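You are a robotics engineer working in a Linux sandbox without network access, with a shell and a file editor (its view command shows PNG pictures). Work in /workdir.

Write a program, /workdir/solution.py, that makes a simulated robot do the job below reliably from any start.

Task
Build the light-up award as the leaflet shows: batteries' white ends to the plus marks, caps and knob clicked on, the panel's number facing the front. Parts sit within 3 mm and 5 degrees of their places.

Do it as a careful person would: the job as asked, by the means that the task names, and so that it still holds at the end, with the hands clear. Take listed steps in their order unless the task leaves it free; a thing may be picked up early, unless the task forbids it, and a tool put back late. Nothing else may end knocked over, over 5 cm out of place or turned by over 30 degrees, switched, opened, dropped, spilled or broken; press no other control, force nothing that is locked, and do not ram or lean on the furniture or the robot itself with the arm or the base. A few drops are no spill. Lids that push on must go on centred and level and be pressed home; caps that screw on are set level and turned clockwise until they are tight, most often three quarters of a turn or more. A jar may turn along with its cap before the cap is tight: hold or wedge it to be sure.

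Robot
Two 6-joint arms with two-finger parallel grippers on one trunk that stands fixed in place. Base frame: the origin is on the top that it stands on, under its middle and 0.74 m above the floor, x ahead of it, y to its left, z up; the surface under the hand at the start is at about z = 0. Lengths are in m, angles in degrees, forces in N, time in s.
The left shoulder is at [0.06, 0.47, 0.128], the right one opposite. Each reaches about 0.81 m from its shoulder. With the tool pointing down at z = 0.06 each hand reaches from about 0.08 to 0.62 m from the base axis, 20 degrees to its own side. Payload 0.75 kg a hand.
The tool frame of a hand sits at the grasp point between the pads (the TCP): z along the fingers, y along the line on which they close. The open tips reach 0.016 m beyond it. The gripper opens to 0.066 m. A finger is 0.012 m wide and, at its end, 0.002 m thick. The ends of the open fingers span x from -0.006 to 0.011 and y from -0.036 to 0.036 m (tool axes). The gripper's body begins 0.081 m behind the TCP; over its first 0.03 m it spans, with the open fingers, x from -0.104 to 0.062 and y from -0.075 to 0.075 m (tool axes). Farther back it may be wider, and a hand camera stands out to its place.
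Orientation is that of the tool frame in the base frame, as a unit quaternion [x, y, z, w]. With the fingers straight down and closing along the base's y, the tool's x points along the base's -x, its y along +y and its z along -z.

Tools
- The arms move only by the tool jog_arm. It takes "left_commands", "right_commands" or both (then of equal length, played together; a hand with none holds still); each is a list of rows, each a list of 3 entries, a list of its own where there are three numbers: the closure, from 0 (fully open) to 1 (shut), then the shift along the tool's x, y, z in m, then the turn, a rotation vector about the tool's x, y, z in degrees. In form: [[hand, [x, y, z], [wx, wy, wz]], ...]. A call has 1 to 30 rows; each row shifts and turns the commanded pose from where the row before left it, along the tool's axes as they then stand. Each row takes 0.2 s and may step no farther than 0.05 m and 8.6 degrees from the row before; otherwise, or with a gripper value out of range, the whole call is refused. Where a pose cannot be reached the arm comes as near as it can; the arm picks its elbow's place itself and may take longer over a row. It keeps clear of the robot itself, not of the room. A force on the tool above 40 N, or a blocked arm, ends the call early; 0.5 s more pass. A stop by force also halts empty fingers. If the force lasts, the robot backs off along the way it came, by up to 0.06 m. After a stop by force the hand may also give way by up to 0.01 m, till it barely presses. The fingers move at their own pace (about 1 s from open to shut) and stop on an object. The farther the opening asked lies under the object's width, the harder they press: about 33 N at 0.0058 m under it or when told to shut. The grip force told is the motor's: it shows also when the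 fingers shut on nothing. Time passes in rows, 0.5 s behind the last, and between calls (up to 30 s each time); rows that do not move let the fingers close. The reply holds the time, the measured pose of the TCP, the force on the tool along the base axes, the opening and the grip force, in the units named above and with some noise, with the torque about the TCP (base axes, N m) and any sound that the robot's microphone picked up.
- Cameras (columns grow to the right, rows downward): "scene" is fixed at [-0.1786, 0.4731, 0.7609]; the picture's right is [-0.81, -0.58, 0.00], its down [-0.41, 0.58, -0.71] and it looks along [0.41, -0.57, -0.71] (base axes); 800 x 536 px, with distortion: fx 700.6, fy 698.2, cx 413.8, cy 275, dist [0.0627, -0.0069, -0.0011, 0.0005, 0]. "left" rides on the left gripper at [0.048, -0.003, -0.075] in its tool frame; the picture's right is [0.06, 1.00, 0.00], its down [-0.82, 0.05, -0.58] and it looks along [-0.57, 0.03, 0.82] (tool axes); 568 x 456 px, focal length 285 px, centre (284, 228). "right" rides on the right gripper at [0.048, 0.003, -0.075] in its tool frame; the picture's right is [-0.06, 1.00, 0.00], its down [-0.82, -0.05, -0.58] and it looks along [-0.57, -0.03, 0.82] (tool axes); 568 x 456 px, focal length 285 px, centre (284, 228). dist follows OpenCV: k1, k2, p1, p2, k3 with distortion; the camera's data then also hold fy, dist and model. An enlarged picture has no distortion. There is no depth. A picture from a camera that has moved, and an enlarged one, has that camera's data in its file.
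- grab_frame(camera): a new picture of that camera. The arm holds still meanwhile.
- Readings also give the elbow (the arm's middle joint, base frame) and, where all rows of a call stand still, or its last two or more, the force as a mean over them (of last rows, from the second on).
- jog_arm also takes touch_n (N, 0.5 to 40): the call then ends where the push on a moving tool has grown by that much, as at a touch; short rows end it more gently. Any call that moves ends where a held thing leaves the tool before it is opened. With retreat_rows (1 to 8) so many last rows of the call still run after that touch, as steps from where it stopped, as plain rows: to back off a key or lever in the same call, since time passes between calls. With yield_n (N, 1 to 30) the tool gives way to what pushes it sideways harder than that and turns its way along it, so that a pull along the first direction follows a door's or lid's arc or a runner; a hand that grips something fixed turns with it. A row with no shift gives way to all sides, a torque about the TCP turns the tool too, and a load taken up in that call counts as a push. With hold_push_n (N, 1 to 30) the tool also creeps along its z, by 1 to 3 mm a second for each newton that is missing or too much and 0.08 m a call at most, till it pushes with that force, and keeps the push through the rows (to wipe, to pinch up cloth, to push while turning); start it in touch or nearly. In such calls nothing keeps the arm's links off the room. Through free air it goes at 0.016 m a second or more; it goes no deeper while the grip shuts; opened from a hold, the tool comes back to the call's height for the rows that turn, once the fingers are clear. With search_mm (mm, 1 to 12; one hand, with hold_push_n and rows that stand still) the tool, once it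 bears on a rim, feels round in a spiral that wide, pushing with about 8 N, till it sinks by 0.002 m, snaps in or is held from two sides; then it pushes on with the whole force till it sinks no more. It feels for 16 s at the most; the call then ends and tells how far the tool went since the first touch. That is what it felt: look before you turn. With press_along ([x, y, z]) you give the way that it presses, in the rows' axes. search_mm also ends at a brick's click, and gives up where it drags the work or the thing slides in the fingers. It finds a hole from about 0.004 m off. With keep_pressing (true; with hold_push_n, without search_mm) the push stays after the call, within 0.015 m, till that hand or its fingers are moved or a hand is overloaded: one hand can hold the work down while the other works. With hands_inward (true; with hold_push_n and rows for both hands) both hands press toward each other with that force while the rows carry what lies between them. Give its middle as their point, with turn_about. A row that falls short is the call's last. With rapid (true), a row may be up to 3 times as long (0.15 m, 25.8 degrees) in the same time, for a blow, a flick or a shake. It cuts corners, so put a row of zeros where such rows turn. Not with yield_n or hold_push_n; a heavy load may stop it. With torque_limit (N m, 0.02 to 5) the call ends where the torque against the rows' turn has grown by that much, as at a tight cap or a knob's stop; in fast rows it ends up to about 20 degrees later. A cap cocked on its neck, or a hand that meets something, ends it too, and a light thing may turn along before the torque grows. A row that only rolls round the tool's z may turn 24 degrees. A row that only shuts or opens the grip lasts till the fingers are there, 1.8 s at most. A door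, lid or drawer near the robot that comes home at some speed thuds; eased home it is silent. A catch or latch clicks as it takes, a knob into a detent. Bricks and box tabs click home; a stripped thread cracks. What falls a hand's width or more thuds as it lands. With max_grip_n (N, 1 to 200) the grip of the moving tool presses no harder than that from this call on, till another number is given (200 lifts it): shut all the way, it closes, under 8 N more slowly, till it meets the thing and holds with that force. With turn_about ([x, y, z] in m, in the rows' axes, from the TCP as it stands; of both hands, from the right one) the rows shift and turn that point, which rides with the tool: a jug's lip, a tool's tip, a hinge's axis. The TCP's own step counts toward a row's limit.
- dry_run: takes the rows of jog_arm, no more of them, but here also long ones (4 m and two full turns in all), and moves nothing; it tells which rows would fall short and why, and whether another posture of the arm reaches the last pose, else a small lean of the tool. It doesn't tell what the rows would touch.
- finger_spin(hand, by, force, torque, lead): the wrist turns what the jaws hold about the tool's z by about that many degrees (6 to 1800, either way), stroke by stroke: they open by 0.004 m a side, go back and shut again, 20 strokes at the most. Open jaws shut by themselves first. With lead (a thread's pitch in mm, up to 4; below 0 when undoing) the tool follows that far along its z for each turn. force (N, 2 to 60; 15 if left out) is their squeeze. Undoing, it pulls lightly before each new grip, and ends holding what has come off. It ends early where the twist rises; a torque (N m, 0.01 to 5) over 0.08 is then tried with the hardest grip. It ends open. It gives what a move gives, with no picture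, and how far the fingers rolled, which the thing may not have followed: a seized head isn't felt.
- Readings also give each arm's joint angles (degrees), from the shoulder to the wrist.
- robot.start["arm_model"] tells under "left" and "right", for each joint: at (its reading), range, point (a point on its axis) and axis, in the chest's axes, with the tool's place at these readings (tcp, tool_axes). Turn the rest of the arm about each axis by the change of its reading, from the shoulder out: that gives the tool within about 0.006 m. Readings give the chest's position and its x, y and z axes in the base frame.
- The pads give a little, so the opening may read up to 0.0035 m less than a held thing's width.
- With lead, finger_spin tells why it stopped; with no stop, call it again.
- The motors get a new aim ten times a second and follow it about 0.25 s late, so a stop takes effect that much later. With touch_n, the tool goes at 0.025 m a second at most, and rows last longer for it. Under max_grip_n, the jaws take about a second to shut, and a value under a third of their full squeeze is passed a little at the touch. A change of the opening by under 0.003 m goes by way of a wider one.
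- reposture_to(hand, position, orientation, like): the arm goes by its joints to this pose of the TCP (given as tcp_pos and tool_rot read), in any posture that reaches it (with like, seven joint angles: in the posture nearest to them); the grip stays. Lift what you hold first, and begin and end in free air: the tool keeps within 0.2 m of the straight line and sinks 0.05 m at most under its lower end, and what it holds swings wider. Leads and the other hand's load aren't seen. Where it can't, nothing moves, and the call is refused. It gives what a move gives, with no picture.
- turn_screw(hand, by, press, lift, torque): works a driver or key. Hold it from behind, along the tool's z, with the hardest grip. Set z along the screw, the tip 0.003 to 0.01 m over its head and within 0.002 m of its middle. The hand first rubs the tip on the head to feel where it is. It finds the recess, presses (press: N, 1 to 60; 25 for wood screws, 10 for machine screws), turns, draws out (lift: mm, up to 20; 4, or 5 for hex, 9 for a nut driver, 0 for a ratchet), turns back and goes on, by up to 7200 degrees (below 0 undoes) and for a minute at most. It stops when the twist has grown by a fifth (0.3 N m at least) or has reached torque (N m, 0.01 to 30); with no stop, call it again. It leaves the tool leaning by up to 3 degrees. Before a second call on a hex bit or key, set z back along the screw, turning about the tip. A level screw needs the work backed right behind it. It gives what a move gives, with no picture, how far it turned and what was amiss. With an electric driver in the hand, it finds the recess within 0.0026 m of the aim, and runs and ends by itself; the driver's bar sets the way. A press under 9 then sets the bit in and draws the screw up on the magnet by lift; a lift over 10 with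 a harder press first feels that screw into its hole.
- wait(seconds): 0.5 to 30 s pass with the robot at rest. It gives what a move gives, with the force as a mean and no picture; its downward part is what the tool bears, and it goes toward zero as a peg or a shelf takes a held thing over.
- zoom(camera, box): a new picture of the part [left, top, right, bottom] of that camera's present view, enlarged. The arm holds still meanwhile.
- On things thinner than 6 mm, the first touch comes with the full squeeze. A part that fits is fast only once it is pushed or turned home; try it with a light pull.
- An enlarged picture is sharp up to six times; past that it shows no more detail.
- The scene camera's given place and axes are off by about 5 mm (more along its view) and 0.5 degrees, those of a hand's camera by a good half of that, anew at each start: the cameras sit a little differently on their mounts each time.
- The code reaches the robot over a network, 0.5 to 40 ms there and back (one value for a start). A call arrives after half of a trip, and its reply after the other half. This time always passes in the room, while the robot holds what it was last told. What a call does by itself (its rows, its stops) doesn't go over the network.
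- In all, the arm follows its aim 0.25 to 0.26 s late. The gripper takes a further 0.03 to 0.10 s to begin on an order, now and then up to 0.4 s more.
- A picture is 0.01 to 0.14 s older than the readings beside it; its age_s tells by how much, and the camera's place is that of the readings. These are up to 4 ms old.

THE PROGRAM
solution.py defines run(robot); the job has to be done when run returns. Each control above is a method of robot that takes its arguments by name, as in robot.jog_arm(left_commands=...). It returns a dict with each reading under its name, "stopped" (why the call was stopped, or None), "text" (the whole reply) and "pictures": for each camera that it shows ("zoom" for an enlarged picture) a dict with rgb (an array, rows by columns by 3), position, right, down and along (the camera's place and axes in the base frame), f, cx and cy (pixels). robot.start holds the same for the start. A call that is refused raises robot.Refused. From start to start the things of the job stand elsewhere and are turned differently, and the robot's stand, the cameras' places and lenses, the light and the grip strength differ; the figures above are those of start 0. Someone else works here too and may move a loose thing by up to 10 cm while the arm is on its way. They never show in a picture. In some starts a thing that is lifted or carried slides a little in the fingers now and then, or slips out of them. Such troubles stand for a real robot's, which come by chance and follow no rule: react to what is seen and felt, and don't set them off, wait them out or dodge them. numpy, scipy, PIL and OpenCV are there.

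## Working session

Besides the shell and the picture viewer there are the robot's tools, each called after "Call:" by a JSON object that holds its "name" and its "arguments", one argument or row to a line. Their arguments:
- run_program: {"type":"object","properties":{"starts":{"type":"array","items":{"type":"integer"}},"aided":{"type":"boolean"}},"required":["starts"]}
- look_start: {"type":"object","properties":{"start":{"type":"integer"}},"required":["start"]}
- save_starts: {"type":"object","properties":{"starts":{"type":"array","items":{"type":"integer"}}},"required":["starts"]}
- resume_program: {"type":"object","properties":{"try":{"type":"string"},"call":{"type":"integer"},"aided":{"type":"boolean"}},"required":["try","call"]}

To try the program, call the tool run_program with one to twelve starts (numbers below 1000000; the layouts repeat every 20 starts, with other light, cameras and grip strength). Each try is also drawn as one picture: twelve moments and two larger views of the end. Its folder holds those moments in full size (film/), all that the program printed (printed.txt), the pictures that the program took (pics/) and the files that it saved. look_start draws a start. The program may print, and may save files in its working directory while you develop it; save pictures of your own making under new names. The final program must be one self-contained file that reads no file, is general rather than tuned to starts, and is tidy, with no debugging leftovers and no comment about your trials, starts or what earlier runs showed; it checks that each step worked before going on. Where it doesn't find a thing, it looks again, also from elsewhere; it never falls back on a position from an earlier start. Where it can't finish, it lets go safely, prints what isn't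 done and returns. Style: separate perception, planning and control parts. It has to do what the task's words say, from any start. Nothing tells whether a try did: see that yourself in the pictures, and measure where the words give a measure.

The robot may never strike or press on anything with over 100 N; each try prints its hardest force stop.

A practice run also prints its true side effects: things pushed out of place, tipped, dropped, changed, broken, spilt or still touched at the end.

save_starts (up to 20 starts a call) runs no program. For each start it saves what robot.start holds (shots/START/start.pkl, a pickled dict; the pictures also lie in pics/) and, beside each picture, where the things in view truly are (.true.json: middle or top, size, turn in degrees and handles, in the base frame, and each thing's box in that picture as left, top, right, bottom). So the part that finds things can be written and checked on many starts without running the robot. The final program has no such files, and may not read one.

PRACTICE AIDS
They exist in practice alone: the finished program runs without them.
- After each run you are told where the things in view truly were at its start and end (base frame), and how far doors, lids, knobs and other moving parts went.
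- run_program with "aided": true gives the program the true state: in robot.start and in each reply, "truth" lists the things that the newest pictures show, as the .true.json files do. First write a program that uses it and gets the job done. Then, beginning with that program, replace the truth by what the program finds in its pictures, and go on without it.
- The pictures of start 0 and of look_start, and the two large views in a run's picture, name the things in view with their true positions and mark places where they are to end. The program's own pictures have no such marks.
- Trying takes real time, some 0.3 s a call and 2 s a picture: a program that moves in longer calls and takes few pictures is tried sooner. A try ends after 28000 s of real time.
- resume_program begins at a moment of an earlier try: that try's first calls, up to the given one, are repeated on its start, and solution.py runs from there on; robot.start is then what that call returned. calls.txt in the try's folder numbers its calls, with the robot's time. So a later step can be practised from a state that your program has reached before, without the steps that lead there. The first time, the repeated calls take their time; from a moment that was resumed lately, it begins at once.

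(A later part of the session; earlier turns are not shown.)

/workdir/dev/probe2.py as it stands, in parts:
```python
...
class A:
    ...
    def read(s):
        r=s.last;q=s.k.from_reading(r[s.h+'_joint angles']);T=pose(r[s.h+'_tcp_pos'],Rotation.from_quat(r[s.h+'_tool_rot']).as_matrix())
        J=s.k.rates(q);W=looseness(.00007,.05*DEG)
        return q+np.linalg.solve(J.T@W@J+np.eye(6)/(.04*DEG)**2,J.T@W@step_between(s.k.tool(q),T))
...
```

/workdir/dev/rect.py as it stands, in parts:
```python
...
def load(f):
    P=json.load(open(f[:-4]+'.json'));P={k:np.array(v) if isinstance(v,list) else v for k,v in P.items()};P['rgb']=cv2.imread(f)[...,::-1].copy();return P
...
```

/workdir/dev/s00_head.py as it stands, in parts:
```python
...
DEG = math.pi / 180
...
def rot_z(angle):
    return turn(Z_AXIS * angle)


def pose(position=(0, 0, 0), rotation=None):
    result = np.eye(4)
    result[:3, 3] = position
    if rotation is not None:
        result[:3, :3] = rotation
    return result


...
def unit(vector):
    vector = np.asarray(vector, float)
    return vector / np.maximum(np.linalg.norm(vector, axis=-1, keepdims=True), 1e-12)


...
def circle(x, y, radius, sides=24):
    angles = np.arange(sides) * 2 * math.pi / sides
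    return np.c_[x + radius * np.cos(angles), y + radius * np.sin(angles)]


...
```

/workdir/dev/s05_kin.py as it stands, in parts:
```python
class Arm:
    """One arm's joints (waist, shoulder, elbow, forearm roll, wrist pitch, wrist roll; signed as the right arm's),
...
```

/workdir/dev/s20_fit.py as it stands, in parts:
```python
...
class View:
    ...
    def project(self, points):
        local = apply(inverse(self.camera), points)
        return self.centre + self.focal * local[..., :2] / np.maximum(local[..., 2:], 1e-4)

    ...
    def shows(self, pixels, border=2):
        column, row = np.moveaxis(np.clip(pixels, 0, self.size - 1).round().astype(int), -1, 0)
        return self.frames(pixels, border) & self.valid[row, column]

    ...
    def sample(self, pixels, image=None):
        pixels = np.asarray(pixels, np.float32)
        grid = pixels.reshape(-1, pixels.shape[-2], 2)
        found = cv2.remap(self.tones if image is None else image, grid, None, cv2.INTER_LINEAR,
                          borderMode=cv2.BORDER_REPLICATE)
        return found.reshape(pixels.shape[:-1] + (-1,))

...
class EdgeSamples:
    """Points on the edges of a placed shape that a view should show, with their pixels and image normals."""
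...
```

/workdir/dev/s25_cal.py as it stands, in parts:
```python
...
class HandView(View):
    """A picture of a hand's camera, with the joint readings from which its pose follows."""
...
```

```bash
cd /workdir/dev && cat s40_hand.py p5.py bm2.py; cat /workdir/mont.py
```

```text
# ======================================================================================================================
# Control: one soft arm with its gripper and camera
# ======================================================================================================================

class Setback(Exception):
    """A step did not go as planned; the job looks again and repeats it."""


class Hand:
    """Moves an arm in true poses: it keeps track of the command and of the joints' friction."""

    PLAY = np.array([0.3, 2.1, 0.7, 0.4, 0.55, 0.4]) * DEG       # a turning joint trails its command by half of this
    STIFFNESS = np.array([90, 430, 400, 80, 73, 20])            # N m / rad
    SHOULDER_FRICTION = 1.7                                     # N m, as it shows in the force reading
    STEERING_GROUPS = ([3, 4, 5], [0, 3, 4, 5], [0, 2, 3, 4, 5])

    def __init__(self, robot, side):
        self.robot, self.side = robot, side
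        self.arm = Arm(side, robot.start)
        self.sounds = []
        self.take(robot.start)
        self.command = self.reading.copy()
        self.way = np.zeros(6)
        self.droop = np.array([0, 0.3, 0.2, 0, 0, 0]) * DEG
        self.closure = 0.0
        self.given_mount = inverse(self.arm.tool(self.reading)) @ camera_pose(robot.start['pictures'][side])
        self.arm.mount = self.given_mount.copy()
        self.held, self.hold = None, None       # the thing in the fingers, and its pose in the tool's frame

    # ---- readings

    def take(self, reply):
        """Keeps a reply's readings; joints and pose, each rounded, together give finer joint angles."""
        tool = pose(reply[f'{self.side}_tcp_pos'], Rotation.from_quat(reply[f'{self.side}_tool_rot']).as_matrix())
        self.reading = self.arm.refined(self.arm.from_reading(reply[f'{self.side}_joint angles']), tool,
                                        looseness(0.07 * MM, 0.05 * DEG))
        self.width = reply[f'{self.side}_width']
        self.force = np.array(reply.get(f'{self.side}_mean force', reply[f'{self.side}_force']))
        self.sounds += [str(value) for name, value in reply.items() if 'sound' in name or 'heard' in name]

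    @property
    def joints(self):
        return self.reading + self.arm.offsets

    @property
    def tool(self):
        return self.arm.tool(self.joints)

    @property
    def bearing(self):
        """The force with which the tool bears down on something, beyond what the shoulder's friction explains."""
        lever = self.arm.rates(self.joints)[:3, 1]
        return (-lever @ self.force - self.SHOULDER_FRICTION) / max(abs(lever[2]), 0.1)

    def body(self):
        points, _, tool = self.arm.chain(self.joints)
        links = [(LINK, pose(start, turn_onto(Z_AXIS, end - start))) for start, end in (points[1:3], points[2:4])]
        return [(HAND, tool)] + fingers_at(tool, self.width) + links

    # ---- pictures

    def look(self, box=None):
        if box is None:
            picture = self.robot.grab_frame(camera=self.side)['pictures'][self.side]
        else:
            picture = self.robot.zoom(camera=self.side, box=box)['pictures']['zoom']
        self.reading = self.arm.refined(self.reading, camera_pose(picture) @ inverse(self.given_mount),
                                        looseness(0.01 * MM, 0.005 * DEG))
        return HandView(picture, self.arm, self.reading, self.width)

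    # ---- moves

    def send(self, commands, rest=1, **options):
        """Plays a list of commanded postures as rows, then so many rows that stand still."""
        rows, tool = [], self.arm.tool(self.command)
        for joints in commands:
            goal = self.arm.tool(joints)
            step = step_between(tool, goal)
            count = math.ceil(max(np.linalg.norm(step[:3]) / 0.045, np.linalg.norm(step[3:]) / (8.4 * DEG), 1e-6))
            for part in [blend(tool, goal, (index + 1) / count) for index in range(count)]:
                step = step_between(tool, part)
                rows.append([self.closure, step[:3].tolist(), (step[3:] / DEG).tolist()])
                tool = part
            self.command = joints
        rows += [[self.closure, [0, 0, 0], [0, 0, 0]]] * rest
        for first in range(0, len(rows), 30):
            reply = self.robot.jog_arm(**{f'{self.side}_commands': rows[first:first + 30]}, **options)
            self.take(reply)
            trouble = reply['stopped'] or next((text for name, text in reply.items() if 'out of reach' in name), None)
            if trouble:
                self.start_afresh()
                raise Setback(f'the {self.side} arm stopped: {trouble}')

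    def start_afresh(self):
        """After a move that was cut short, makes the arm's command agree with where it is."""
        tool = self.arm.tool(self.reading)
        self.command, self.way = self.reading.copy(), np.zeros(6)
        try:
            self.take(self.robot.reposture_to(hand=self.side, position=tool[:3, 3].tolist(),
                                              orientation=Rotation.from_matrix(tool[:3, :3]).as_quat().tolist()))
        except self.robot.Refused:
            pass

    def follow(self, *legs):
        """Runs along lists of postures, pausing between them, each joint commanded ahead by what friction takes."""
        commands, before = [], self.joints
        for leg in legs:
            for joints in leg:
                self.way = np.where(np.abs(joints - before) > 0.05 * DEG, np.sign(joints - before), self.way)
                commands.append(joints - self.arm.offsets - self.droop + 0.45 * self.way * self.PLAY)
                before = joints
            commands.append(commands[-1])
        self.send(commands)
        if self.bearing < 2:
            self.droop += 0.2 * np.clip(self.joints - before, -DEG, DEG)

    def slide(self, goal):
        path = straight_path(self.arm, self.joints, goal)
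        if path is None:
            raise Setback(f'the {self.side} arm cannot reach its goal')
        self.follow(path)

    def nudge(self, change):
        """Turns joints by small amounts; one that turns back is first taken through most of its friction."""
        way = np.sign(change)
        turning_back = (way != 0) & (way != self.way)
        self.way = np.where(way != 0, way, self.way)
        self.send([self.command + change + 0.55 * turning_back * way * self.PLAY])

    def open_to(self, width):
        self.closure = float(np.clip(1 - width / FULL_OPENING, 0, 1))
        self.send([], rest=2)
import pickle
def run(robot):
    np.set_printoptions(precision=2,suppress=True,linewidth=200)
    H=[Hand(robot,'left'),Hand(robot,'right')];truth={}
    for t in robot.start['truth']: truth.setdefault(t['name'],t)
    bd=truth['light kit board']['centre'];B=pose([bd[0]-.02,bd[1],.015])
    t=truth['light-up award leaflet'];LF=pose([*t['centre'][:2],0],rot_z((t['yaw']+90)*DEG))@pose([-.0965,0,0])
    things=[(ROOM,np.eye(4)),(draw_leaflet(),LF),(draw_panel(),shifted(B,[.135,.25,0]))]
    def go(h,T):
        o=H[1-H.index(h)];legs=Mover(h.arm,Obstacles(things,o.body()),h.width).route(h.joints,h.arm.solve(T))
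        if legs is None: print('no route');return False
        h.follow(*legs);return True
    park=lambda h:go(h,pose([.27,np.sign(h.arm.shoulder[1])*.47,.28],DOWN))
    views=[];out=[]
    for h in H: park(h)
    scene=robot.grab_frame(camera='scene')['pictures']['scene']
    cal=Calibration([h.arm for h in H],B)
    def sight(v,wide):
        ray=unit(cal.base[:3,3]-v.eye)
        gs=[pose(cal.base[:3,3]+ray*d,turn(ray*x*DEG)@cal.base[:3,:3]) for x in((0,-3,3,-6,6) if wide else (0,-2,2)) for d in((0,-.01,.01) if wide else (0,))]
        f=match_shape(v,BASE,gs,.045 if wide else .02,looseness(.03,.1))
        if f.support>.7 and f.count>300: cal.add(v,f)
        return '%.2f/%d'%(f.support,f.count)
    for h in H:
        vs=[]
        for T in survey_poses(h.arm):
            if go(h,T): vs.append(h.look())
        cal.fingers[h.arm]=sight_fingers(vs);cal.solve();s=[]
        for k,T in zip(range(9),calibration_poses(h.arm,B[:3,3])):
            if go(h,T):
                vs.append(h.look());s.append(sight(vs[-1],k<3))
                if k in(2,8): cal.solve()
        views+=vs;park(h);print(h.side,s,cal.fingers[h.arm][0][:3,3]*1e3)
    e=cal.errors(cal.unknowns);print('rms',np.sqrt((e[27:]**2).mean()),np.abs(e).max(),(cal.base[:3,3]-B[:3,3])*1e3,heading(cal.base[:3,0])/DEG)
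    for h in H: print(h.arm.offsets/DEG,h.arm.mount[:3,3]*1e3)
    pickle.dump(dict(views=[(H[0].arm is v.arm,dict(rgb=v.rgb,f=v.focal,cx=v.centre[0]+.5,cy=v.centre[1]+.5),v.reading,v.opening) for v in views],arms=[(h.arm.offsets,h.arm.mount,h.given_mount) for h in H],base=cal.base,scene=scene,truth=robot.start['truth'],start={k:v for k,v in robot.start.items() if k in('arm_model','chest position')}),open('log.pkl','wb'))
import pickle
for f in('s00_head','s05_kin','s10_kit','s11_parts','s20_fit'): exec(open(f'/workdir/dev/{f}.py').read())
np.set_printoptions(precision=2,suppress=True,linewidth=200)
def wire(im,v,shape,place,col=(0,255,0)):
    for s in shape.solids:
        P=apply(place,s.corners);l=apply(inverse(v.camera),P)
        if l[:,2].min()<.002:
            P=apply(place,s.skin(.004));P=P[apply(inverse(v.camera),P)[:,2]>.004]
            if len(P)<3: continue
        cv2.polylines(im,[cv2.convexHull(np.clip(v.project(P),-9e3,9e3).astype(np.int32))],True,col,1)
def overlay(view,items,blockers=(),scale=1,im=None):
    if im is None: im=cv2.resize(view.rgb[...,::-1],None,fx=scale,fy=scale,interpolation=cv2.INTER_CUBIC)
    for k,(sh,pl) in enumerate(items):
        s=EdgeSamples(view,sh,pl,blockers)
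        for u in s.pixels: cv2.circle(im,tuple((((u+.5)*scale-.5)*16).round().astype(int).tolist()),12,[(0,255,0),(255,0,255),(255,255,0),(0,0,255)][k%4],-1,cv2.LINE_AA,4)
    return im
import sys,cv2,numpy as np
# usage: mont.py out cols scale files...
out,cols,sc=sys.argv[1],int(sys.argv[2]),float(sys.argv[3])
ims=[cv2.imread(f) for f in sys.argv[4:]]
ims=[cv2.resize(i,None,fx=sc,fy=sc,interpolation=cv2.INTER_AREA if sc<1 else cv2.INTER_CUBIC) for i in ims]
h=max(i.shape[0] for i in ims);w=max(i.shape[1] for i in ims)
rows=(len(ims)+cols-1)//cols
M=np.zeros((rows*h,cols*w,3),np.uint8)
for k,i in enumerate(ims):
    r,c=divmod(k,cols);M[r*h:r*h+i.shape[0],c*w:c*w+i.shape[1]]=i
    cv2.putText(M,sys.argv[4+k].split('/')[-1][:-4],(c*w+3,r*h+12),0,0.4,(0,255,255),1)
cv2.imwrite(out,M)
```

View /workdir/start0/pics/000_scene.png

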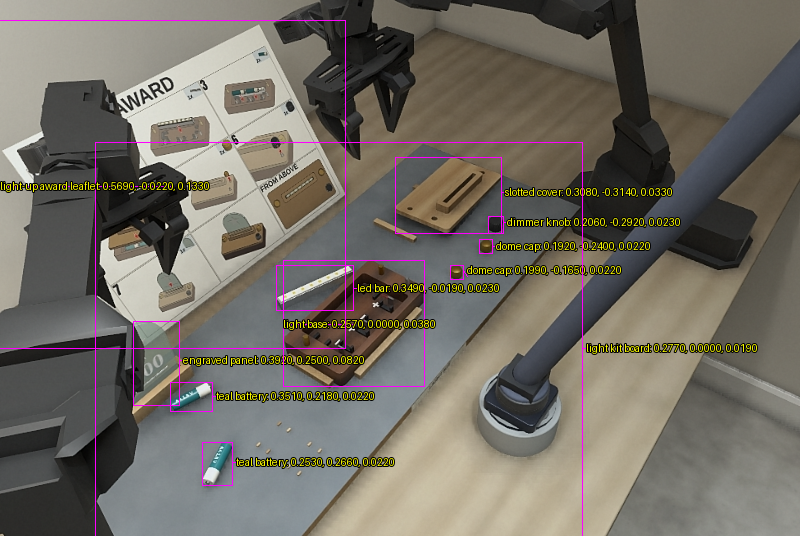

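```bash
cd /workdir && ls runs runs/008_start106 shots/0 shots/0/pics; python -c "
import pickle
L=pickle.load(open('runs/008_start106/log.pkl','rb'))
for t in L['truth']: print(t)
"; cat runs/008_start106/printed.txt; head -20 runs/008_start106/calls.txt
```

```text
runs:
002_start13
003_start0
004_start3
004_start5
005_start0
005_start2
005_start7
006_start17
006_start5
007_start15
007_start7
008_start106
008_start109

runs/008_start106:
calls.txt
film
film.png
log.pkl
pics
printed.txt
solution.py

shots/0:
pics
start.pkl

shots/0/pics:
000_left.json
000_left.png
000_left.true.json
000_right.json
000_right.png
000_right.true.json
000_scene.json
000_scene.png
000_scene.true.json
{'name': 'led bar', 'centre': [0.574, 0.209, 0.007], 'size': [0.12, 0.014, 0.016], 'yaw': 77.0, 'tilt': 90, 'foot_top_z': [0.0, 0.014]}
{'name': 'slotted cover', 'centre': [0.432, -0.386, 0.034], 'size': [0.19, 0.102, 0.022], 'yaw': 139.0, 'tilt': 0, 'foot_top_z': [0.023, 0.045]}
{'name': 'engraved panel', 'centre': [0.492, 0.15, 0.082], 'size': [0.1, 0.006, 0.134], 'yaw': -90.0, 'tilt': 0, 'foot_top_z': [0.015, 0.149]}
{'name': 'teal battery', 'centre': [0.263, -0.087, 0.022], 'size': [0.05, 0.014, 0.014], 'yaw': 162.0, 'tilt': 0, 'foot_top_z': [0.015, 0.029]}
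{'name': 'teal battery', 'centre': [0.397, 0.174, 0.022], 'size': [0.05, 0.014, 0.014], 'yaw': -139.0, 'tilt': 0, 'foot_top_z': [0.015, 0.029]}
{'name': 'dome cap', 'centre': [0.277, -0.164, 0.022], 'size': [0.019, 0.018, 0.014], 'yaw': 89.0, 'tilt': 0, 'foot_top_z': [0.015, 0.029]}
{'name': 'dome cap', 'centre': [0.292, -0.34, 0.022], 'size': [0.019, 0.018, 0.014], 'yaw': -90.0, 'tilt': 0, 'foot_top_z': [0.015, 0.029]}
{'name': 'dimmer knob', 'centre': [0.292, -0.41, 0.023], 'size': [0.023, 0.022, 0.016], 'yaw': -90.0, 'tilt': 0, 'foot_top_z': [0.015, 0.032]}
{'name': 'light base', 'centre': [0.357, -0.1, 0.038], 'size': [0.19, 0.102, 0.045], 'yaw': -90.0, 'tilt': 0, 'foot_top_z': [0.015, 0.06]}
{'name': 'light kit board', 'centre': [0.377, -0.1, 0.019], 'size': [0.84, 0.32, 0.037], 'yaw': -90.0, 'tilt': 0, 'foot_top_z': [0.0, 0.037]}
{'name': 'light-up award leaflet', 'centre': [0.661, -0.088, 0.133], 'size': [0.42, 0.193, 0.265], 'yaw': -92.0, 'tilt': 0, 'foot_top_z': [0.0, 0.265]}
left ['0.92/984', '0.93/975', '0.93/940', '0.89/948', '0.93/934', '0.92/1021', '0.93/870', '0.93/964', '0.94/999'] [ 49.54  -1.81 -74.39]
right ['0.94/973', '0.94/931', '0.95/964', '0.95/1025', '0.90/1006', '0.91/908', '0.94/974', '0.94/986', '0.96/958'] [ 50.12  -1.65 -78.3 ]
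rms 0.8985532956000002 3.8569463821094754 [7.09 0.81 0.  ] 0.013693122364809835
[-0.68  0.55 -0.59  1.92 -1.79 -1.8 ] [ 48.85  -1.42 -75.77]
[ 0.54  0.49 -0.66 -1.11 -1.6   0.37] [ 48.18  -1.45 -79.14]
1 6.6 s jog_arm
2 7.7 s jog_arm
3 14.2 s jog_arm
4 15.8 s jog_arm
5 15.8 s grab_frame
6 19.3 s jog_arm
7 19.4 s grab_frame
8 21.1 s jog_arm
9 21.1 s grab_frame
10 23.1 s jog_arm
11 23.1 s grab_frame
12 24.6 s jog_arm
13 24.6 s grab_frame
14 29.6 s jog_arm
15 29.6 s grab_frame
16 31.1 s jog_arm
17 31.2 s grab_frame
18 32.9 s jog_arm
19 32.9 s grab_frame
20 34.7 s jog_arm
```

```bash
cd /workdir/dev && python - <<'E'
s=open('p5.py').read()
s=s.replace("""    t=truth['light-up award leaflet'];LF=pose([*t['centre'][:2],0],rot_z((t['yaw']+90)*DEG))@pose([-.0965,0,0])
""","""    t=truth.get('light-up award leaflet',dict(centre=B[:3,3]+[.31,0,0],yaw=-90));LF=pose([*t['centre'][:2],0],rot_z((t['yaw']+90)*DEG))@pose([-.0965,0,0])
""")
s=s.replace("scene=robot.grab_frame(camera='scene')['pictures']['scene']","r=robot.grab_frame(camera='scene');scene=r['pictures']['scene'];tr=r['truth']")
s=s.replace("truth=robot.start['truth'],start","truth=robot.start['truth'],truth2=tr,truth3=robot.grab_frame(camera='scene')['truth'],start")
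s=s.replace("print(h.side,s,cal.fingers[h.arm][0][:3,3]*1e3)","print(h.side,min(s))")
s=s.replace("    for h in H: print(h.arm.offsets/DEG,h.arm.mount[:3,3]*1e3)\n","")
open('p5.py','w').write(s)
E
cat s00_head.py s05_kin.py s10_kit.py s11_parts.py s20_fit.py s25_cal.py s30_plan.py s40_hand.py p5.py > ../solution.py
```

```text
(no output)
```

Call:
{"name": "run_program", "arguments": {
  "starts": [100,101,103,104,108,109,112,115,117,118],
  "aided": true
}}

```text
start 100: the program ran to its end; ended at 158 s after 73 calls; force stops 0; side effects: none; picture: runs/009_start100/film.png
truly, at the start (base frame, m): led bar middle [0.349, -0.019, 0.023], turned -111.0 degrees; slotted cover middle [0.308, -0.314, 0.033], turned 93.0 degrees; engraved panel middle [0.392, 0.25, 0.082], turned -90.0 degrees; teal battery middle [0.351, 0.218, 0.022], turned -109.0 degrees; teal battery middle [0.253, 0.266, 0.022], turned 111.0 degrees; dome cap middle [0.199, -0.165, 0.022], turned 152.0 degrees; dome cap middle [0.192, -0.24, 0.022], turned -90.0 degrees; dimmer knob middle [0.206, -0.292, 0.023], turned -56.0 degrees; light base middle [0.257, 0.0, 0.038], turned -90.0 degrees; light kit board middle [0.277, 0.0, 0.019], turned -90.0 degrees; light-up award leaflet middle [0.569, -0.022, 0.133], turned -92.0 degrees
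truly, at the end (base frame, m): led bar middle [0.349, -0.019, 0.023], turned -111.0 degrees; slotted cover middle [0.308, -0.314, 0.033], turned 93.0 degrees; engraved panel middle [0.392, 0.25, 0.082], turned -90.0 degrees; teal battery middle [0.351, 0.218, 0.022], turned -109.0 degrees; teal battery middle [0.253, 0.266, 0.022], turned 111.0 degrees; dome cap middle [0.199, -0.165, 0.022], turned 152.0 degrees; dome cap middle [0.192, -0.24, 0.022], turned -90.0 degrees; dimmer knob middle [0.206, -0.292, 0.023], turned -56.0 degrees
no route
left 0.89/910
no route
right 0.86/955
rms 1.500548829276619 6.0175507733903455 [-6.99  3.46  0.  ] 0.5588359981833486

start 101: the program ran to its end; ended at 155 s after 77 calls; force stops 0; side effects: none; picture: runs/009_start101/film.png
truly, at the start (base frame, m): led bar middle [0.284, 0.208, 0.023], turned -130.0 degrees; slotted cover middle [0.433, -0.433, 0.032], turned -142.0 degrees; engraved panel middle [0.492, 0.15, 0.082], turned -90.0 degrees; teal battery middle [0.185, 0.113, 0.007], turned -52.0 degrees; teal battery middle [0.18, -0.191, 0.007], turned 64.0 degrees; dome cap middle [0.278, -0.276, 0.022], turned 111.0 degrees; dome cap middle [0.292, -0.34, 0.022], turned -90.0 degrees; dimmer knob middle [0.292, -0.41, 0.023], turned -90.0 degrees; light base middle [0.357, -0.1, 0.038], turned -90.0 degrees; light kit board middle [0.377, -0.1, 0.019], turned -90.0 degrees; light-up award leaflet middle [0.664, -0.113, 0.133], turned -90.0 degrees
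truly, at the end (base frame, m): led bar middle [0.284, 0.208, 0.023], turned -130.0 degrees; slotted cover middle [0.433, -0.433, 0.032], turned -142.0 degrees; engraved panel middle [0.492, 0.15, 0.082], turned -90.0 degrees; teal battery middle [0.185, 0.113, 0.007], turned -52.0 degrees; teal battery middle [0.18, -0.191, 0.007], turned 64.0 degrees; dome cap middle [0.278, -0.276, 0.022], turned 111.0 degrees; dome cap middle [0.292, -0.34, 0.022], turned -90.0 degrees; dimmer knob middle [0.292, -0.41, 0.023], turned -90.0 degrees
left 0.90/806
right 0.85/1063
rms 1.1257120511980274 7.716334317289092 [-3.94  3.94  0.  ] 0.19524169534124713

start 103: the program ran to its end; ended at 159 s after 74 calls; force stops 0; side effects: none; picture: runs/009_start103/film.png
truly, at the start (base frame, m): led bar middle [0.365, 0.065, 0.023], turned 83.0 degrees; slotted cover middle [0.338, -0.319, 0.033], turned 30.0 degrees; engraved panel middle [0.392, 0.25, 0.082], turned -90.0 degrees; teal battery middle [0.134, -0.048, 0.022], turned -6.0 degrees; teal battery middle [0.175, 0.259, 0.022], turned 68.0 degrees; dome cap middle [0.174, -0.09, 0.022], turned 68.0 degrees; dome cap middle [0.192, -0.24, 0.022], turned -90.0 degrees; dimmer knob middle [0.192, -0.31, 0.023], turned -90.0 degrees; light base middle [0.257, 0.0, 0.038], turned -90.0 degrees; light kit board middle [0.277, 0.0, 0.019], turned -90.0 degrees; light-up award leaflet middle [0.558, 0.0, 0.133], turned -90.0 degrees
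truly, at the end (base frame, m): led bar middle [0.365, 0.065, 0.023], turned 83.0 degrees; slotted cover middle [0.338, -0.319, 0.033], turned 30.0 degrees; engraved panel middle [0.392, 0.25, 0.082], turned -90.0 degrees; teal battery middle [0.134, -0.048, 0.022], turned -6.0 degrees; teal battery middle [0.175, 0.259, 0.022], turned 68.0 degrees; dome cap middle [0.174, -0.09, 0.022], turned 68.0 degrees; dome cap middle [0.192, -0.24, 0.022], turned -90.0 degrees; dimmer knob middle [0.192, -0.31, 0.023], turned -90.0 degrees
no route
no route
left 0.87/848
right 0.88/1011
rms 1.0688371154296827 4.699833505061311 [ 6.34 -2.02  0.  ] -0.25744958026528525

start 104: the program ran to its end; ended at 154 s after 73 calls; force stops 0; side effects: none; picture: runs/009_start104/film.png
truly, at the start (base frame, m): led bar middle [0.346, -0.079, 0.023], turned 82.0 degrees; slotted cover middle [0.352, -0.323, 0.033], turned 73.0 degrees; engraved panel middle [0.392, 0.25, 0.082], turned -90.0 degrees; teal battery middle [0.473, 0.279, 0.007], turned -70.0 degrees; teal battery middle [0.365, 0.091, 0.022], turned 161.0 degrees; dome cap middle [0.191, -0.141, 0.022], turned -69.0 degrees; dome cap middle [0.201, -0.228, 0.022], turned 51.0 degrees; dimmer knob middle [0.192, -0.31, 0.023], turned -90.0 degrees; light base middle [0.257, 0.0, 0.038], turned -90.0 degrees; light kit board middle [0.277, 0.0, 0.019], turned -90.0 degrees; light-up award leaflet middle [0.563, -0.048, 0.133], turned -92.0 degrees
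truly, at the end (base frame, m): led bar middle [0.346, -0.079, 0.023], turned 82.0 degrees; slotted cover middle [0.352, -0.323, 0.033], turned 73.0 degrees; engraved panel middle [0.392, 0.25, 0.082], turned -90.0 degrees; teal battery middle [0.473, 0.279, 0.007], turned -70.0 degrees; teal battery middle [0.365, 0.091, 0.022], turned 161.0 degrees; dome cap middle [0.191, -0.141, 0.022], turned -69.0 degrees; dome cap middle [0.201, -0.228, 0.022], turned 51.0 degrees; dimmer knob middle [0.192, -0.31, 0.023], turned -90.0 degrees
no route
left 0.90/895
no route
right 0.89/943
rms 1.2722915957451784 4.864913978665145 [-6.69  0.45  0.  ] 0.43741318555821884

start 108: the program ran to its end; ended at 166 s after 78 calls; force stops 0; side effects: none; picture: runs/009_start108/film.png
truly, at the start (base frame, m): led bar middle [0.184, 0.238, 0.007], turned 67.0 degrees; slotted cover middle [0.428, -0.315, 0.033], turned -127.0 degrees; engraved panel middle [0.492, 0.25, 0.082], turned -90.0 degrees; teal battery middle [0.535, 0.143, 0.022], turned 11.0 degrees; teal battery middle [0.231, 0.136, 0.022], turned -164.0 degrees; dome cap middle [0.279, -0.098, 0.022], turned -100.0 degrees; dome cap middle [0.292, -0.24, 0.022], turned -90.0 degrees; dimmer knob middle [0.292, -0.31, 0.023], turned -90.0 degrees; light base middle [0.357, 0.0, 0.038], turned -90.0 degrees; light kit board middle [0.377, 0.0, 0.019], turned -90.0 degrees; light-up award leaflet middle [0.675, 0.038, 0.133], turned -91.0 degrees
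truly, at the end (base frame, m): led bar middle [0.184, 0.238, 0.007], turned 67.0 degrees; slotted cover middle [0.428, -0.315, 0.033], turned -127.0 degrees; engraved panel middle [0.492, 0.25, 0.082], turned -90.0 degrees; teal battery middle [0.535, 0.143, 0.022], turned 11.0 degrees; teal battery middle [0.231, 0.136, 0.022], turned -164.0 degrees; dome cap middle [0.279, -0.098, 0.022], turned -100.0 degrees; dome cap middle [0.292, -0.24, 0.022], turned -90.0 degrees; dimmer knob middle [0.292, -0.31, 0.023], turned -90.0 degrees
left 0.88/883
right 0.92/877
rms 1.1850113090543557 4.529569264799556 [4.01 2.81 0.  ] 0.7560363540829353

start 109: the program ran to its end; ended at 142 s after 75 calls; force stops 0; side effects: none; picture: runs/009_start109/film.png
truly, at the start (base frame, m): led bar middle [0.427, 0.41, 0.023], turned 48.0 degrees; slotted cover middle [0.451, -0.119, 0.034], turned 94.0 degrees; engraved panel middle [0.492, 0.35, 0.082], turned -90.0 degrees; teal battery middle [0.22, 0.246, 0.022], turned -14.0 degrees; teal battery middle [0.155, 0.274, 0.007], turned -73.0 degrees; dome cap middle [0.285, -0.034, 0.022], turned -119.0 degrees; dome cap middle [0.304, -0.085, 0.022], turned 82.0 degrees; dimmer knob middle [0.304, -0.22, 0.023], turned 149.0 degrees; light base middle [0.357, 0.1, 0.038], turned -90.0 degrees; light kit board middle [0.377, 0.1, 0.019], turned -90.0 degrees
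truly, at the end (base frame, m): led bar middle [0.427, 0.41, 0.023], turned 48.0 degrees; slotted cover middle [0.451, -0.119, 0.034], turned 94.0 degrees; engraved panel middle [0.492, 0.35, 0.082], turned -90.0 degrees; teal battery middle [0.22, 0.246, 0.022], turned -14.0 degrees; teal battery middle [0.155, 0.274, 0.007], turned -73.0 degrees; dome cap middle [0.285, -0.034, 0.022], turned -119.0 degrees; dome cap middle [0.304, -0.085, 0.022], turned 82.0 degrees; dimmer knob middle [0.304, -0.22, 0.023], turned 149.0 degrees; light base middle [0.357, 0.1, 0.038], turned -90.0 degrees
left 0.88/951
right 0.57/1009
rms 1.41304541907493 5.550073936648184 [-3.26  4.9   0.  ] -0.38531533004462704

start 112: the program ran to its end; ended at 159 s after 77 calls; force stops 0; side effects: none; picture: runs/009_start112/film.png
truly, at the start (base frame, m): led bar middle [0.143, 0.256, 0.007], turned -96.0 degrees; slotted cover middle [0.39, -0.235, 0.032], turned 53.0 degrees; engraved panel middle [0.442, 0.35, 0.082], turned -90.0 degrees; teal battery middle [0.432, 0.122, 0.022], turned -21.0 degrees; teal battery middle [0.396, 0.061, 0.022], turned -149.0 degrees; dome cap middle [0.242, -0.08, 0.022], turned -90.0 degrees; dome cap middle [0.242, -0.14, 0.022], turned -90.0 degrees; dimmer knob middle [0.23, -0.229, 0.023], turned 6.0 degrees; light base middle [0.307, 0.1, 0.038], turned -90.0 degrees; light kit board middle [0.327, 0.1, 0.019], turned -90.0 degrees; light-up award leaflet middle [0.617, 0.068, 0.133], turned -90.0 degrees
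truly, at the end (base frame, m): led bar middle [0.143, 0.256, 0.007], turned -96.0 degrees; slotted cover middle [0.39, -0.235, 0.032], turned 53.0 degrees; engraved panel middle [0.442, 0.35, 0.082], turned -90.0 degrees; teal battery middle [0.432, 0.122, 0.022], turned -21.0 degrees; teal battery middle [0.396, 0.061, 0.022], turned -149.0 degrees; dome cap middle [0.242, -0.08, 0.022], turned -90.0 degrees; dome cap middle [0.242, -0.14, 0.022], turned -90.0 degrees; dimmer knob middle [0.23, -0.229, 0.023], turned 6.0 degrees
left 0.90/901
right 0.83/882
rms 1.1711630065701972 4.121184315082473 [-2.34 -0.04  0.  ] 0.649571101379014

start 115: the program ran to its end; ended at 157 s after 75 calls; force stops 0; side effects: none; picture: runs/009_start115/film.png
truly, at the start (base frame, m): led bar middle [0.355, 0.099, 0.023], turned 108.0 degrees; slotted cover middle [0.333, -0.173, 0.033], turned 170.0 degrees; engraved panel middle [0.392, 0.25, 0.082], turned -90.0 degrees; teal battery middle [0.436, 0.15, 0.022], turned -76.0 degrees; teal battery middle [0.261, 0.232, 0.022], turned -132.0 degrees; dome cap middle [0.196, -0.209, 0.022], turned -141.0 degrees; dome cap middle [0.197, -0.257, 0.022], turned 81.0 degrees; dimmer knob middle [0.202, -0.321, 0.023], turned 96.0 degrees; light base middle [0.257, 0.0, 0.038], turned -90.0 degrees; light kit board middle [0.277, 0.0, 0.019], turned -90.0 degrees; light-up award leaflet middle [0.573, 0.081, 0.133], turned -92.0 degrees
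truly, at the end (base frame, m): led bar middle [0.355, 0.099, 0.023], turned 108.0 degrees; slotted cover middle [0.333, -0.173, 0.033], turned 170.0 degrees; engraved panel middle [0.392, 0.25, 0.082], turned -90.0 degrees; teal battery middle [0.436, 0.15, 0.022], turned -76.0 degrees; teal battery middle [0.261, 0.232, 0.022], turned -132.0 degrees; dome cap middle [0.196, -0.209, 0.022], turned -141.0 degrees; dome cap middle [0.197, -0.257, 0.022], turned 81.0 degrees; dimmer knob middle [0.202, -0.321, 0.023], turned 96.0 degrees
no route
left 0.88/845
no route
right 0.88/971
rms 1.1056097788190857 4.846953495977839 [ 2.44 -4.1   0.  ] -0.11642415113684189

start 117: the program ran to its end; ended at 157 s after 73 calls; force stops 0; side effects: none; picture: runs/009_start117/film.png
truly, at the start (base frame, m): led bar middle [0.426, 0.295, 0.023], turned 82.0 degrees; slotted cover middle [0.307, -0.208, 0.034], turned 87.0 degrees; engraved panel middle [0.392, 0.25, 0.082], turned -90.0 degrees; teal battery middle [0.434, 0.188, 0.022], turned -172.0 degrees; teal battery middle [0.403, 0.01, 0.022], turned -37.0 degrees; dome cap middle [0.2, -0.131, 0.022], turned 84.0 degrees; dome cap middle [0.192, -0.24, 0.022], turned -90.0 degrees; dimmer knob middle [0.192, -0.31, 0.023], turned -90.0 degrees; light base middle [0.257, 0.0, 0.038], turned -90.0 degrees; light kit board middle [0.277, 0.0, 0.019], turned -90.0 degrees; light-up award leaflet middle [0.572, 0.0, 0.133], turned -90.0 degrees
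truly, at the end (base frame, m): led bar middle [0.426, 0.295, 0.023], turned 82.0 degrees; slotted cover middle [0.307, -0.208, 0.034], turned 87.0 degrees; engraved panel middle [0.392, 0.25, 0.082], turned -90.0 degrees; teal battery middle [0.434, 0.188, 0.022], turned -172.0 degrees; teal battery middle [0.403, 0.01, 0.022], turned -37.0 degrees; dome cap middle [0.2, -0.131, 0.022], turned 84.0 degrees; dome cap middle [0.192, -0.24, 0.022], turned -90.0 degrees; dimmer knob middle [0.192, -0.31, 0.023], turned -90.0 degrees
no route
left 0.89/881
no route
right 0.89/973
rms 1.0672707740760474 4.579599434927283 [1.   0.92 0.  ] -0.05631771956192923

start 118: the program ran to its end; ended at 157 s after 77 calls; force stops 0; side effects: none; picture: runs/009_start118/film.png
truly, at the start (base frame, m): led bar middle [0.504, -0.104, 0.023], turned -54.0 degrees; slotted cover middle [0.432, -0.345, 0.034], turned -90.0 degrees; engraved panel middle [0.492, 0.15, 0.082], turned -90.0 degrees; teal battery middle [0.518, 0.05, 0.022], turned -151.0 degrees; teal battery middle [0.364, 0.217, 0.022], turned 122.0 degrees; dome cap middle [0.311, -0.25, 0.022], turned 93.0 degrees; dome cap middle [0.292, -0.34, 0.022], turned -90.0 degrees; dimmer knob middle [0.293, -0.383, 0.023], turned 40.0 degrees; light base middle [0.357, -0.1, 0.038], turned -90.0 degrees; light kit board middle [0.377, -0.1, 0.019], turned -90.0 degrees; light-up award leaflet middle [0.672, -0.077, 0.133], turned -89.0 degrees
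truly, at the end (base frame, m): led bar middle [0.504, -0.104, 0.023], turned -54.0 degrees; slotted cover middle [0.432, -0.345, 0.034], turned -90.0 degrees; engraved panel middle [0.492, 0.15, 0.082], turned -90.0 degrees; teal battery middle [0.518, 0.05, 0.022], turned -151.0 degrees; teal battery middle [0.364, 0.217, 0.022], turned 122.0 degrees; dome cap middle [0.311, -0.25, 0.022], turned 93.0 degrees; dome cap middle [0.292, -0.34, 0.022], turned -90.0 degrees; dimmer knob middle [0.293, -0.383, 0.023], turned 40.0 degrees
left 0.92/851
right 0.88/954
rms 0.9263101121451227 2.998220241313006 [-3.04  1.41  0.  ] 0.3967256160798023
```

```bash
cd /workdir/dev && cat > ld.py <<'E'
import pickle,glob,time
for f in('s00_head','s05_kin','s10_kit','s11_parts','s20_fit','s25_cal','s30_plan'): exec(open(f'/workdir/dev/{f}.py').read())
np.set_printoptions(precision=2,suppress=True,linewidth=200)
LOGS={int(p.split('start')[1].split('/')[0]):p for p in sorted(glob.glob('/workdir/runs/00[89]_start*/log.pkl'))}
def load(n,cal=True):
    L=pickle.load(open(LOGS[n],'rb'));arms=[]
    for s,(o,m,g) in zip(('left','right'),L['arms']):
        a=Arm(s,L['start']);a.offsets,a.mount=(o,m) if cal else (np.zeros(6),g);arms.append(a)
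    V=[HandView(p,arms[0 if l else 1],r,o) for l,p,r,o in L['views']]
    return L,arms,V
def overlay(view,items,blockers=(),scale=1,im=None):
    if im is None: im=cv2.resize(view.rgb[...,::-1],None,fx=scale,fy=scale,interpolation=cv2.INTER_CUBIC)
    for k,(sh,pl) in enumerate(items):
        s=EdgeSamples(view,sh,pl,blockers)
        for u in s.pixels: cv2.circle(im,tuple((((u+.5)*scale-.5)*16).round().astype(int).tolist()),12,[(0,255,0),(255,0,255),(255,255,0),(0,0,255)][k%4],-1,cv2.LINE_AA,4)
    return im
def mont(ims,cols,sc=1,out='/tmp/m.png'):
    ims=[cv2.resize(i,None,fx=sc,fy=sc,interpolation=cv2.INTER_AREA if sc<1 else cv2.INTER_CUBIC) for i in ims]
    h=max(i.shape[0] for i in ims);w=max(i.shape[1] for i in ims);M=np.zeros(((len(ims)+cols-1)//cols*h,cols*w,3),np.uint8)
    for k,i in enumerate(ims):
        r,c=divmod(k,cols);M[r*h:r*h+i.shape[0],c*w:c*w+i.shape[1]]=i if i.ndim==3 else i[...,None]
    cv2.imwrite(out,M)
E
python - <<'E'
exec(open('/workdir/dev/ld.py').read())
L,arms,V=load(101)
l=[v for v in V if v.arm is arms[0]];r=[v for v in V if v.arm is arms[1]]
print(len(l),len(r))
mont([v.rgb[...,::-1] for v in l[:8]+r[:8]],4,.75)
E
```

```text
17 17
```

View /tmp/m.png

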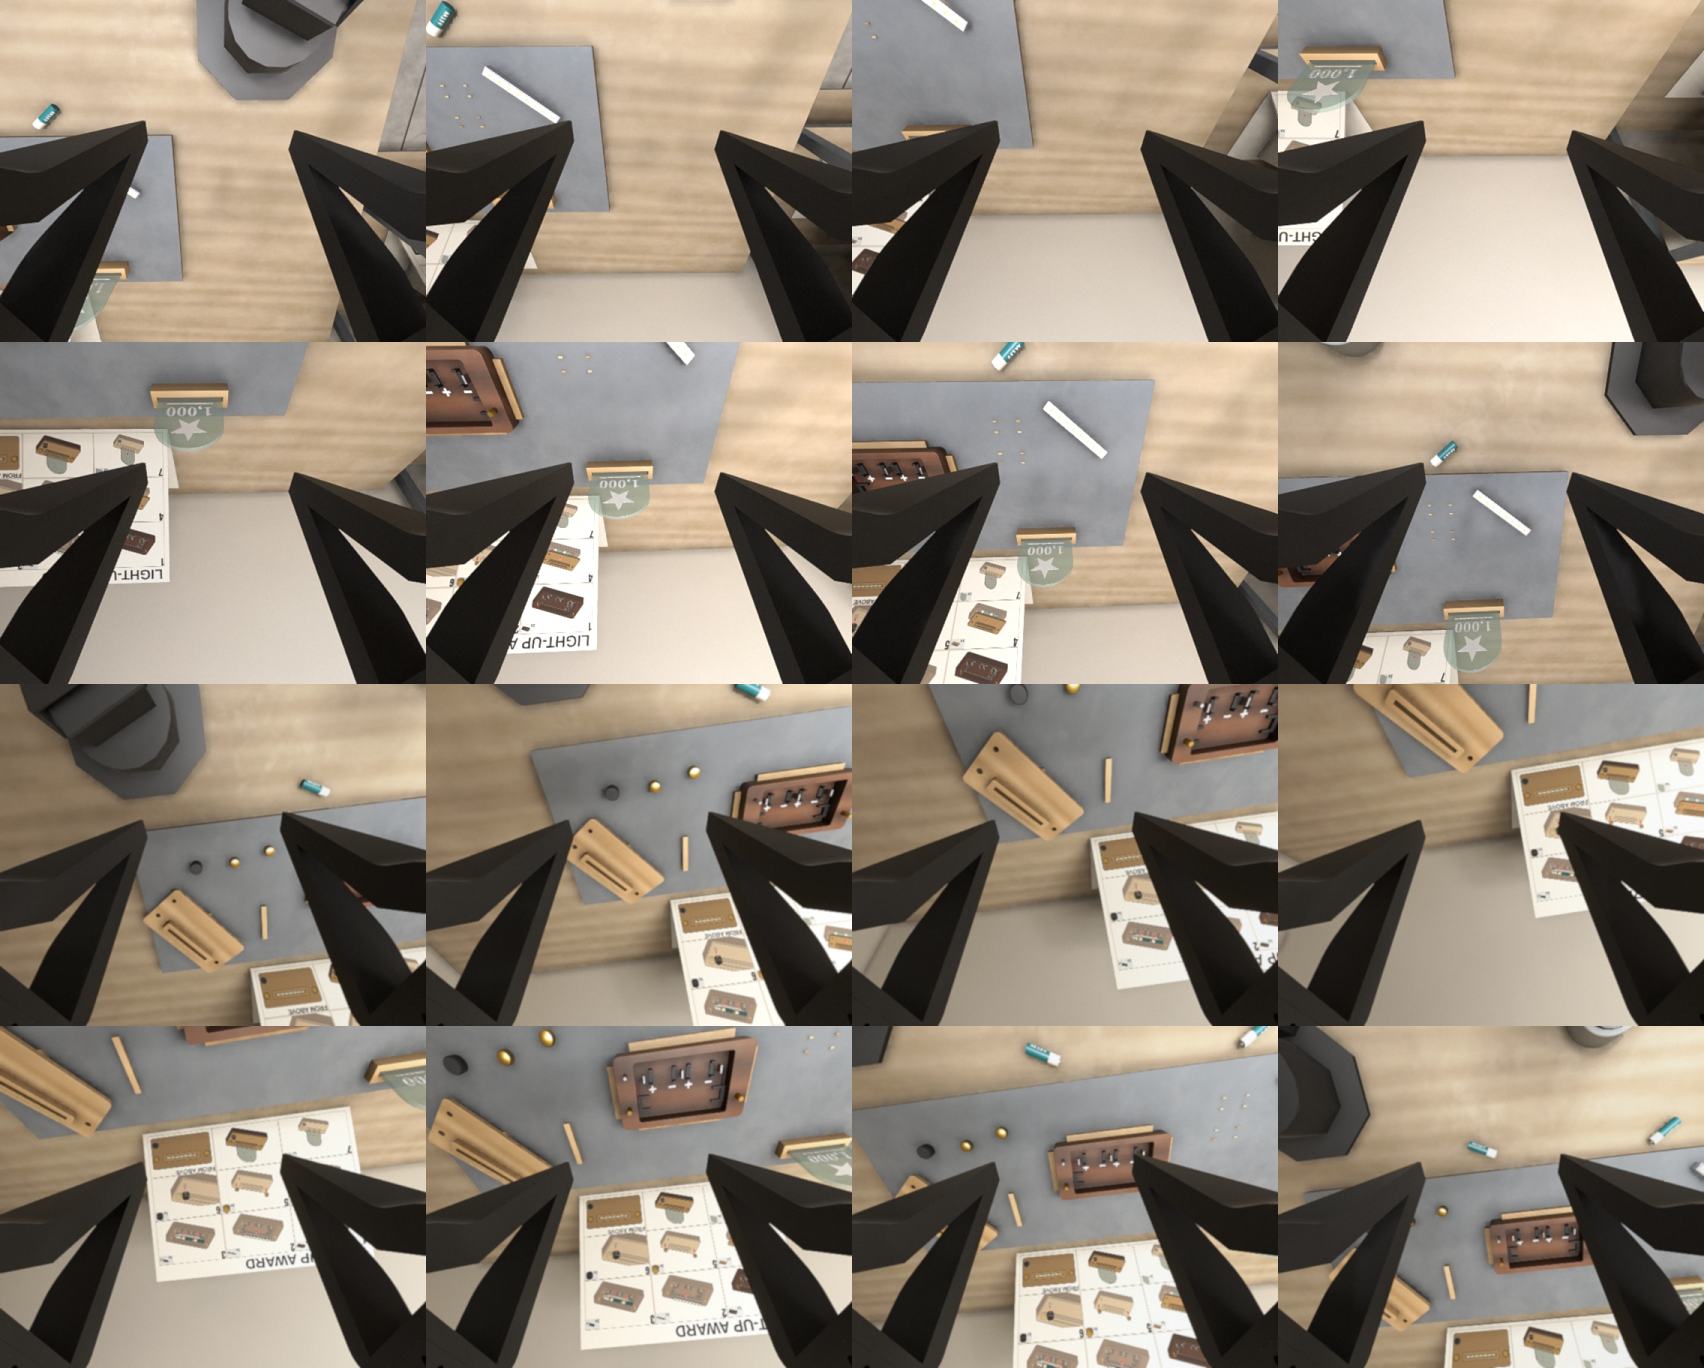

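```bash
cd /workdir/dev && python - <<'E'
exec(open('/workdir/dev/ld.py').read())
ims=[]
for n in (100,101,104,108,109,112,115,117):
    L,arms,V=load(n)
    l=[v for v in V if v.arm is arms[0]];r=[v for v in V if v.arm is arms[1]]
    xs=np.arange(.70,.0,-.0015);ys=np.arange(.62,-.62,-.0015)
    G=np.stack(np.broadcast_arrays(xs[:,None],ys[None],.022),-1)
    best=np.zeros(G.shape[:2]);M=np.zeros(G.shape,np.uint8)
    for v in V:
        px=v.project(G);ok=v.shows(px)
        ray=unit(G-v.eye);q=ok*(-ray[...,2])
        m=q>best;M[m]=v.sample(px,v.rgb)[m];best=np.maximum(best,q)
    ims.append(M[...,::-1].copy())
mont(ims,2,1)
E
```

```text
(no output)
```

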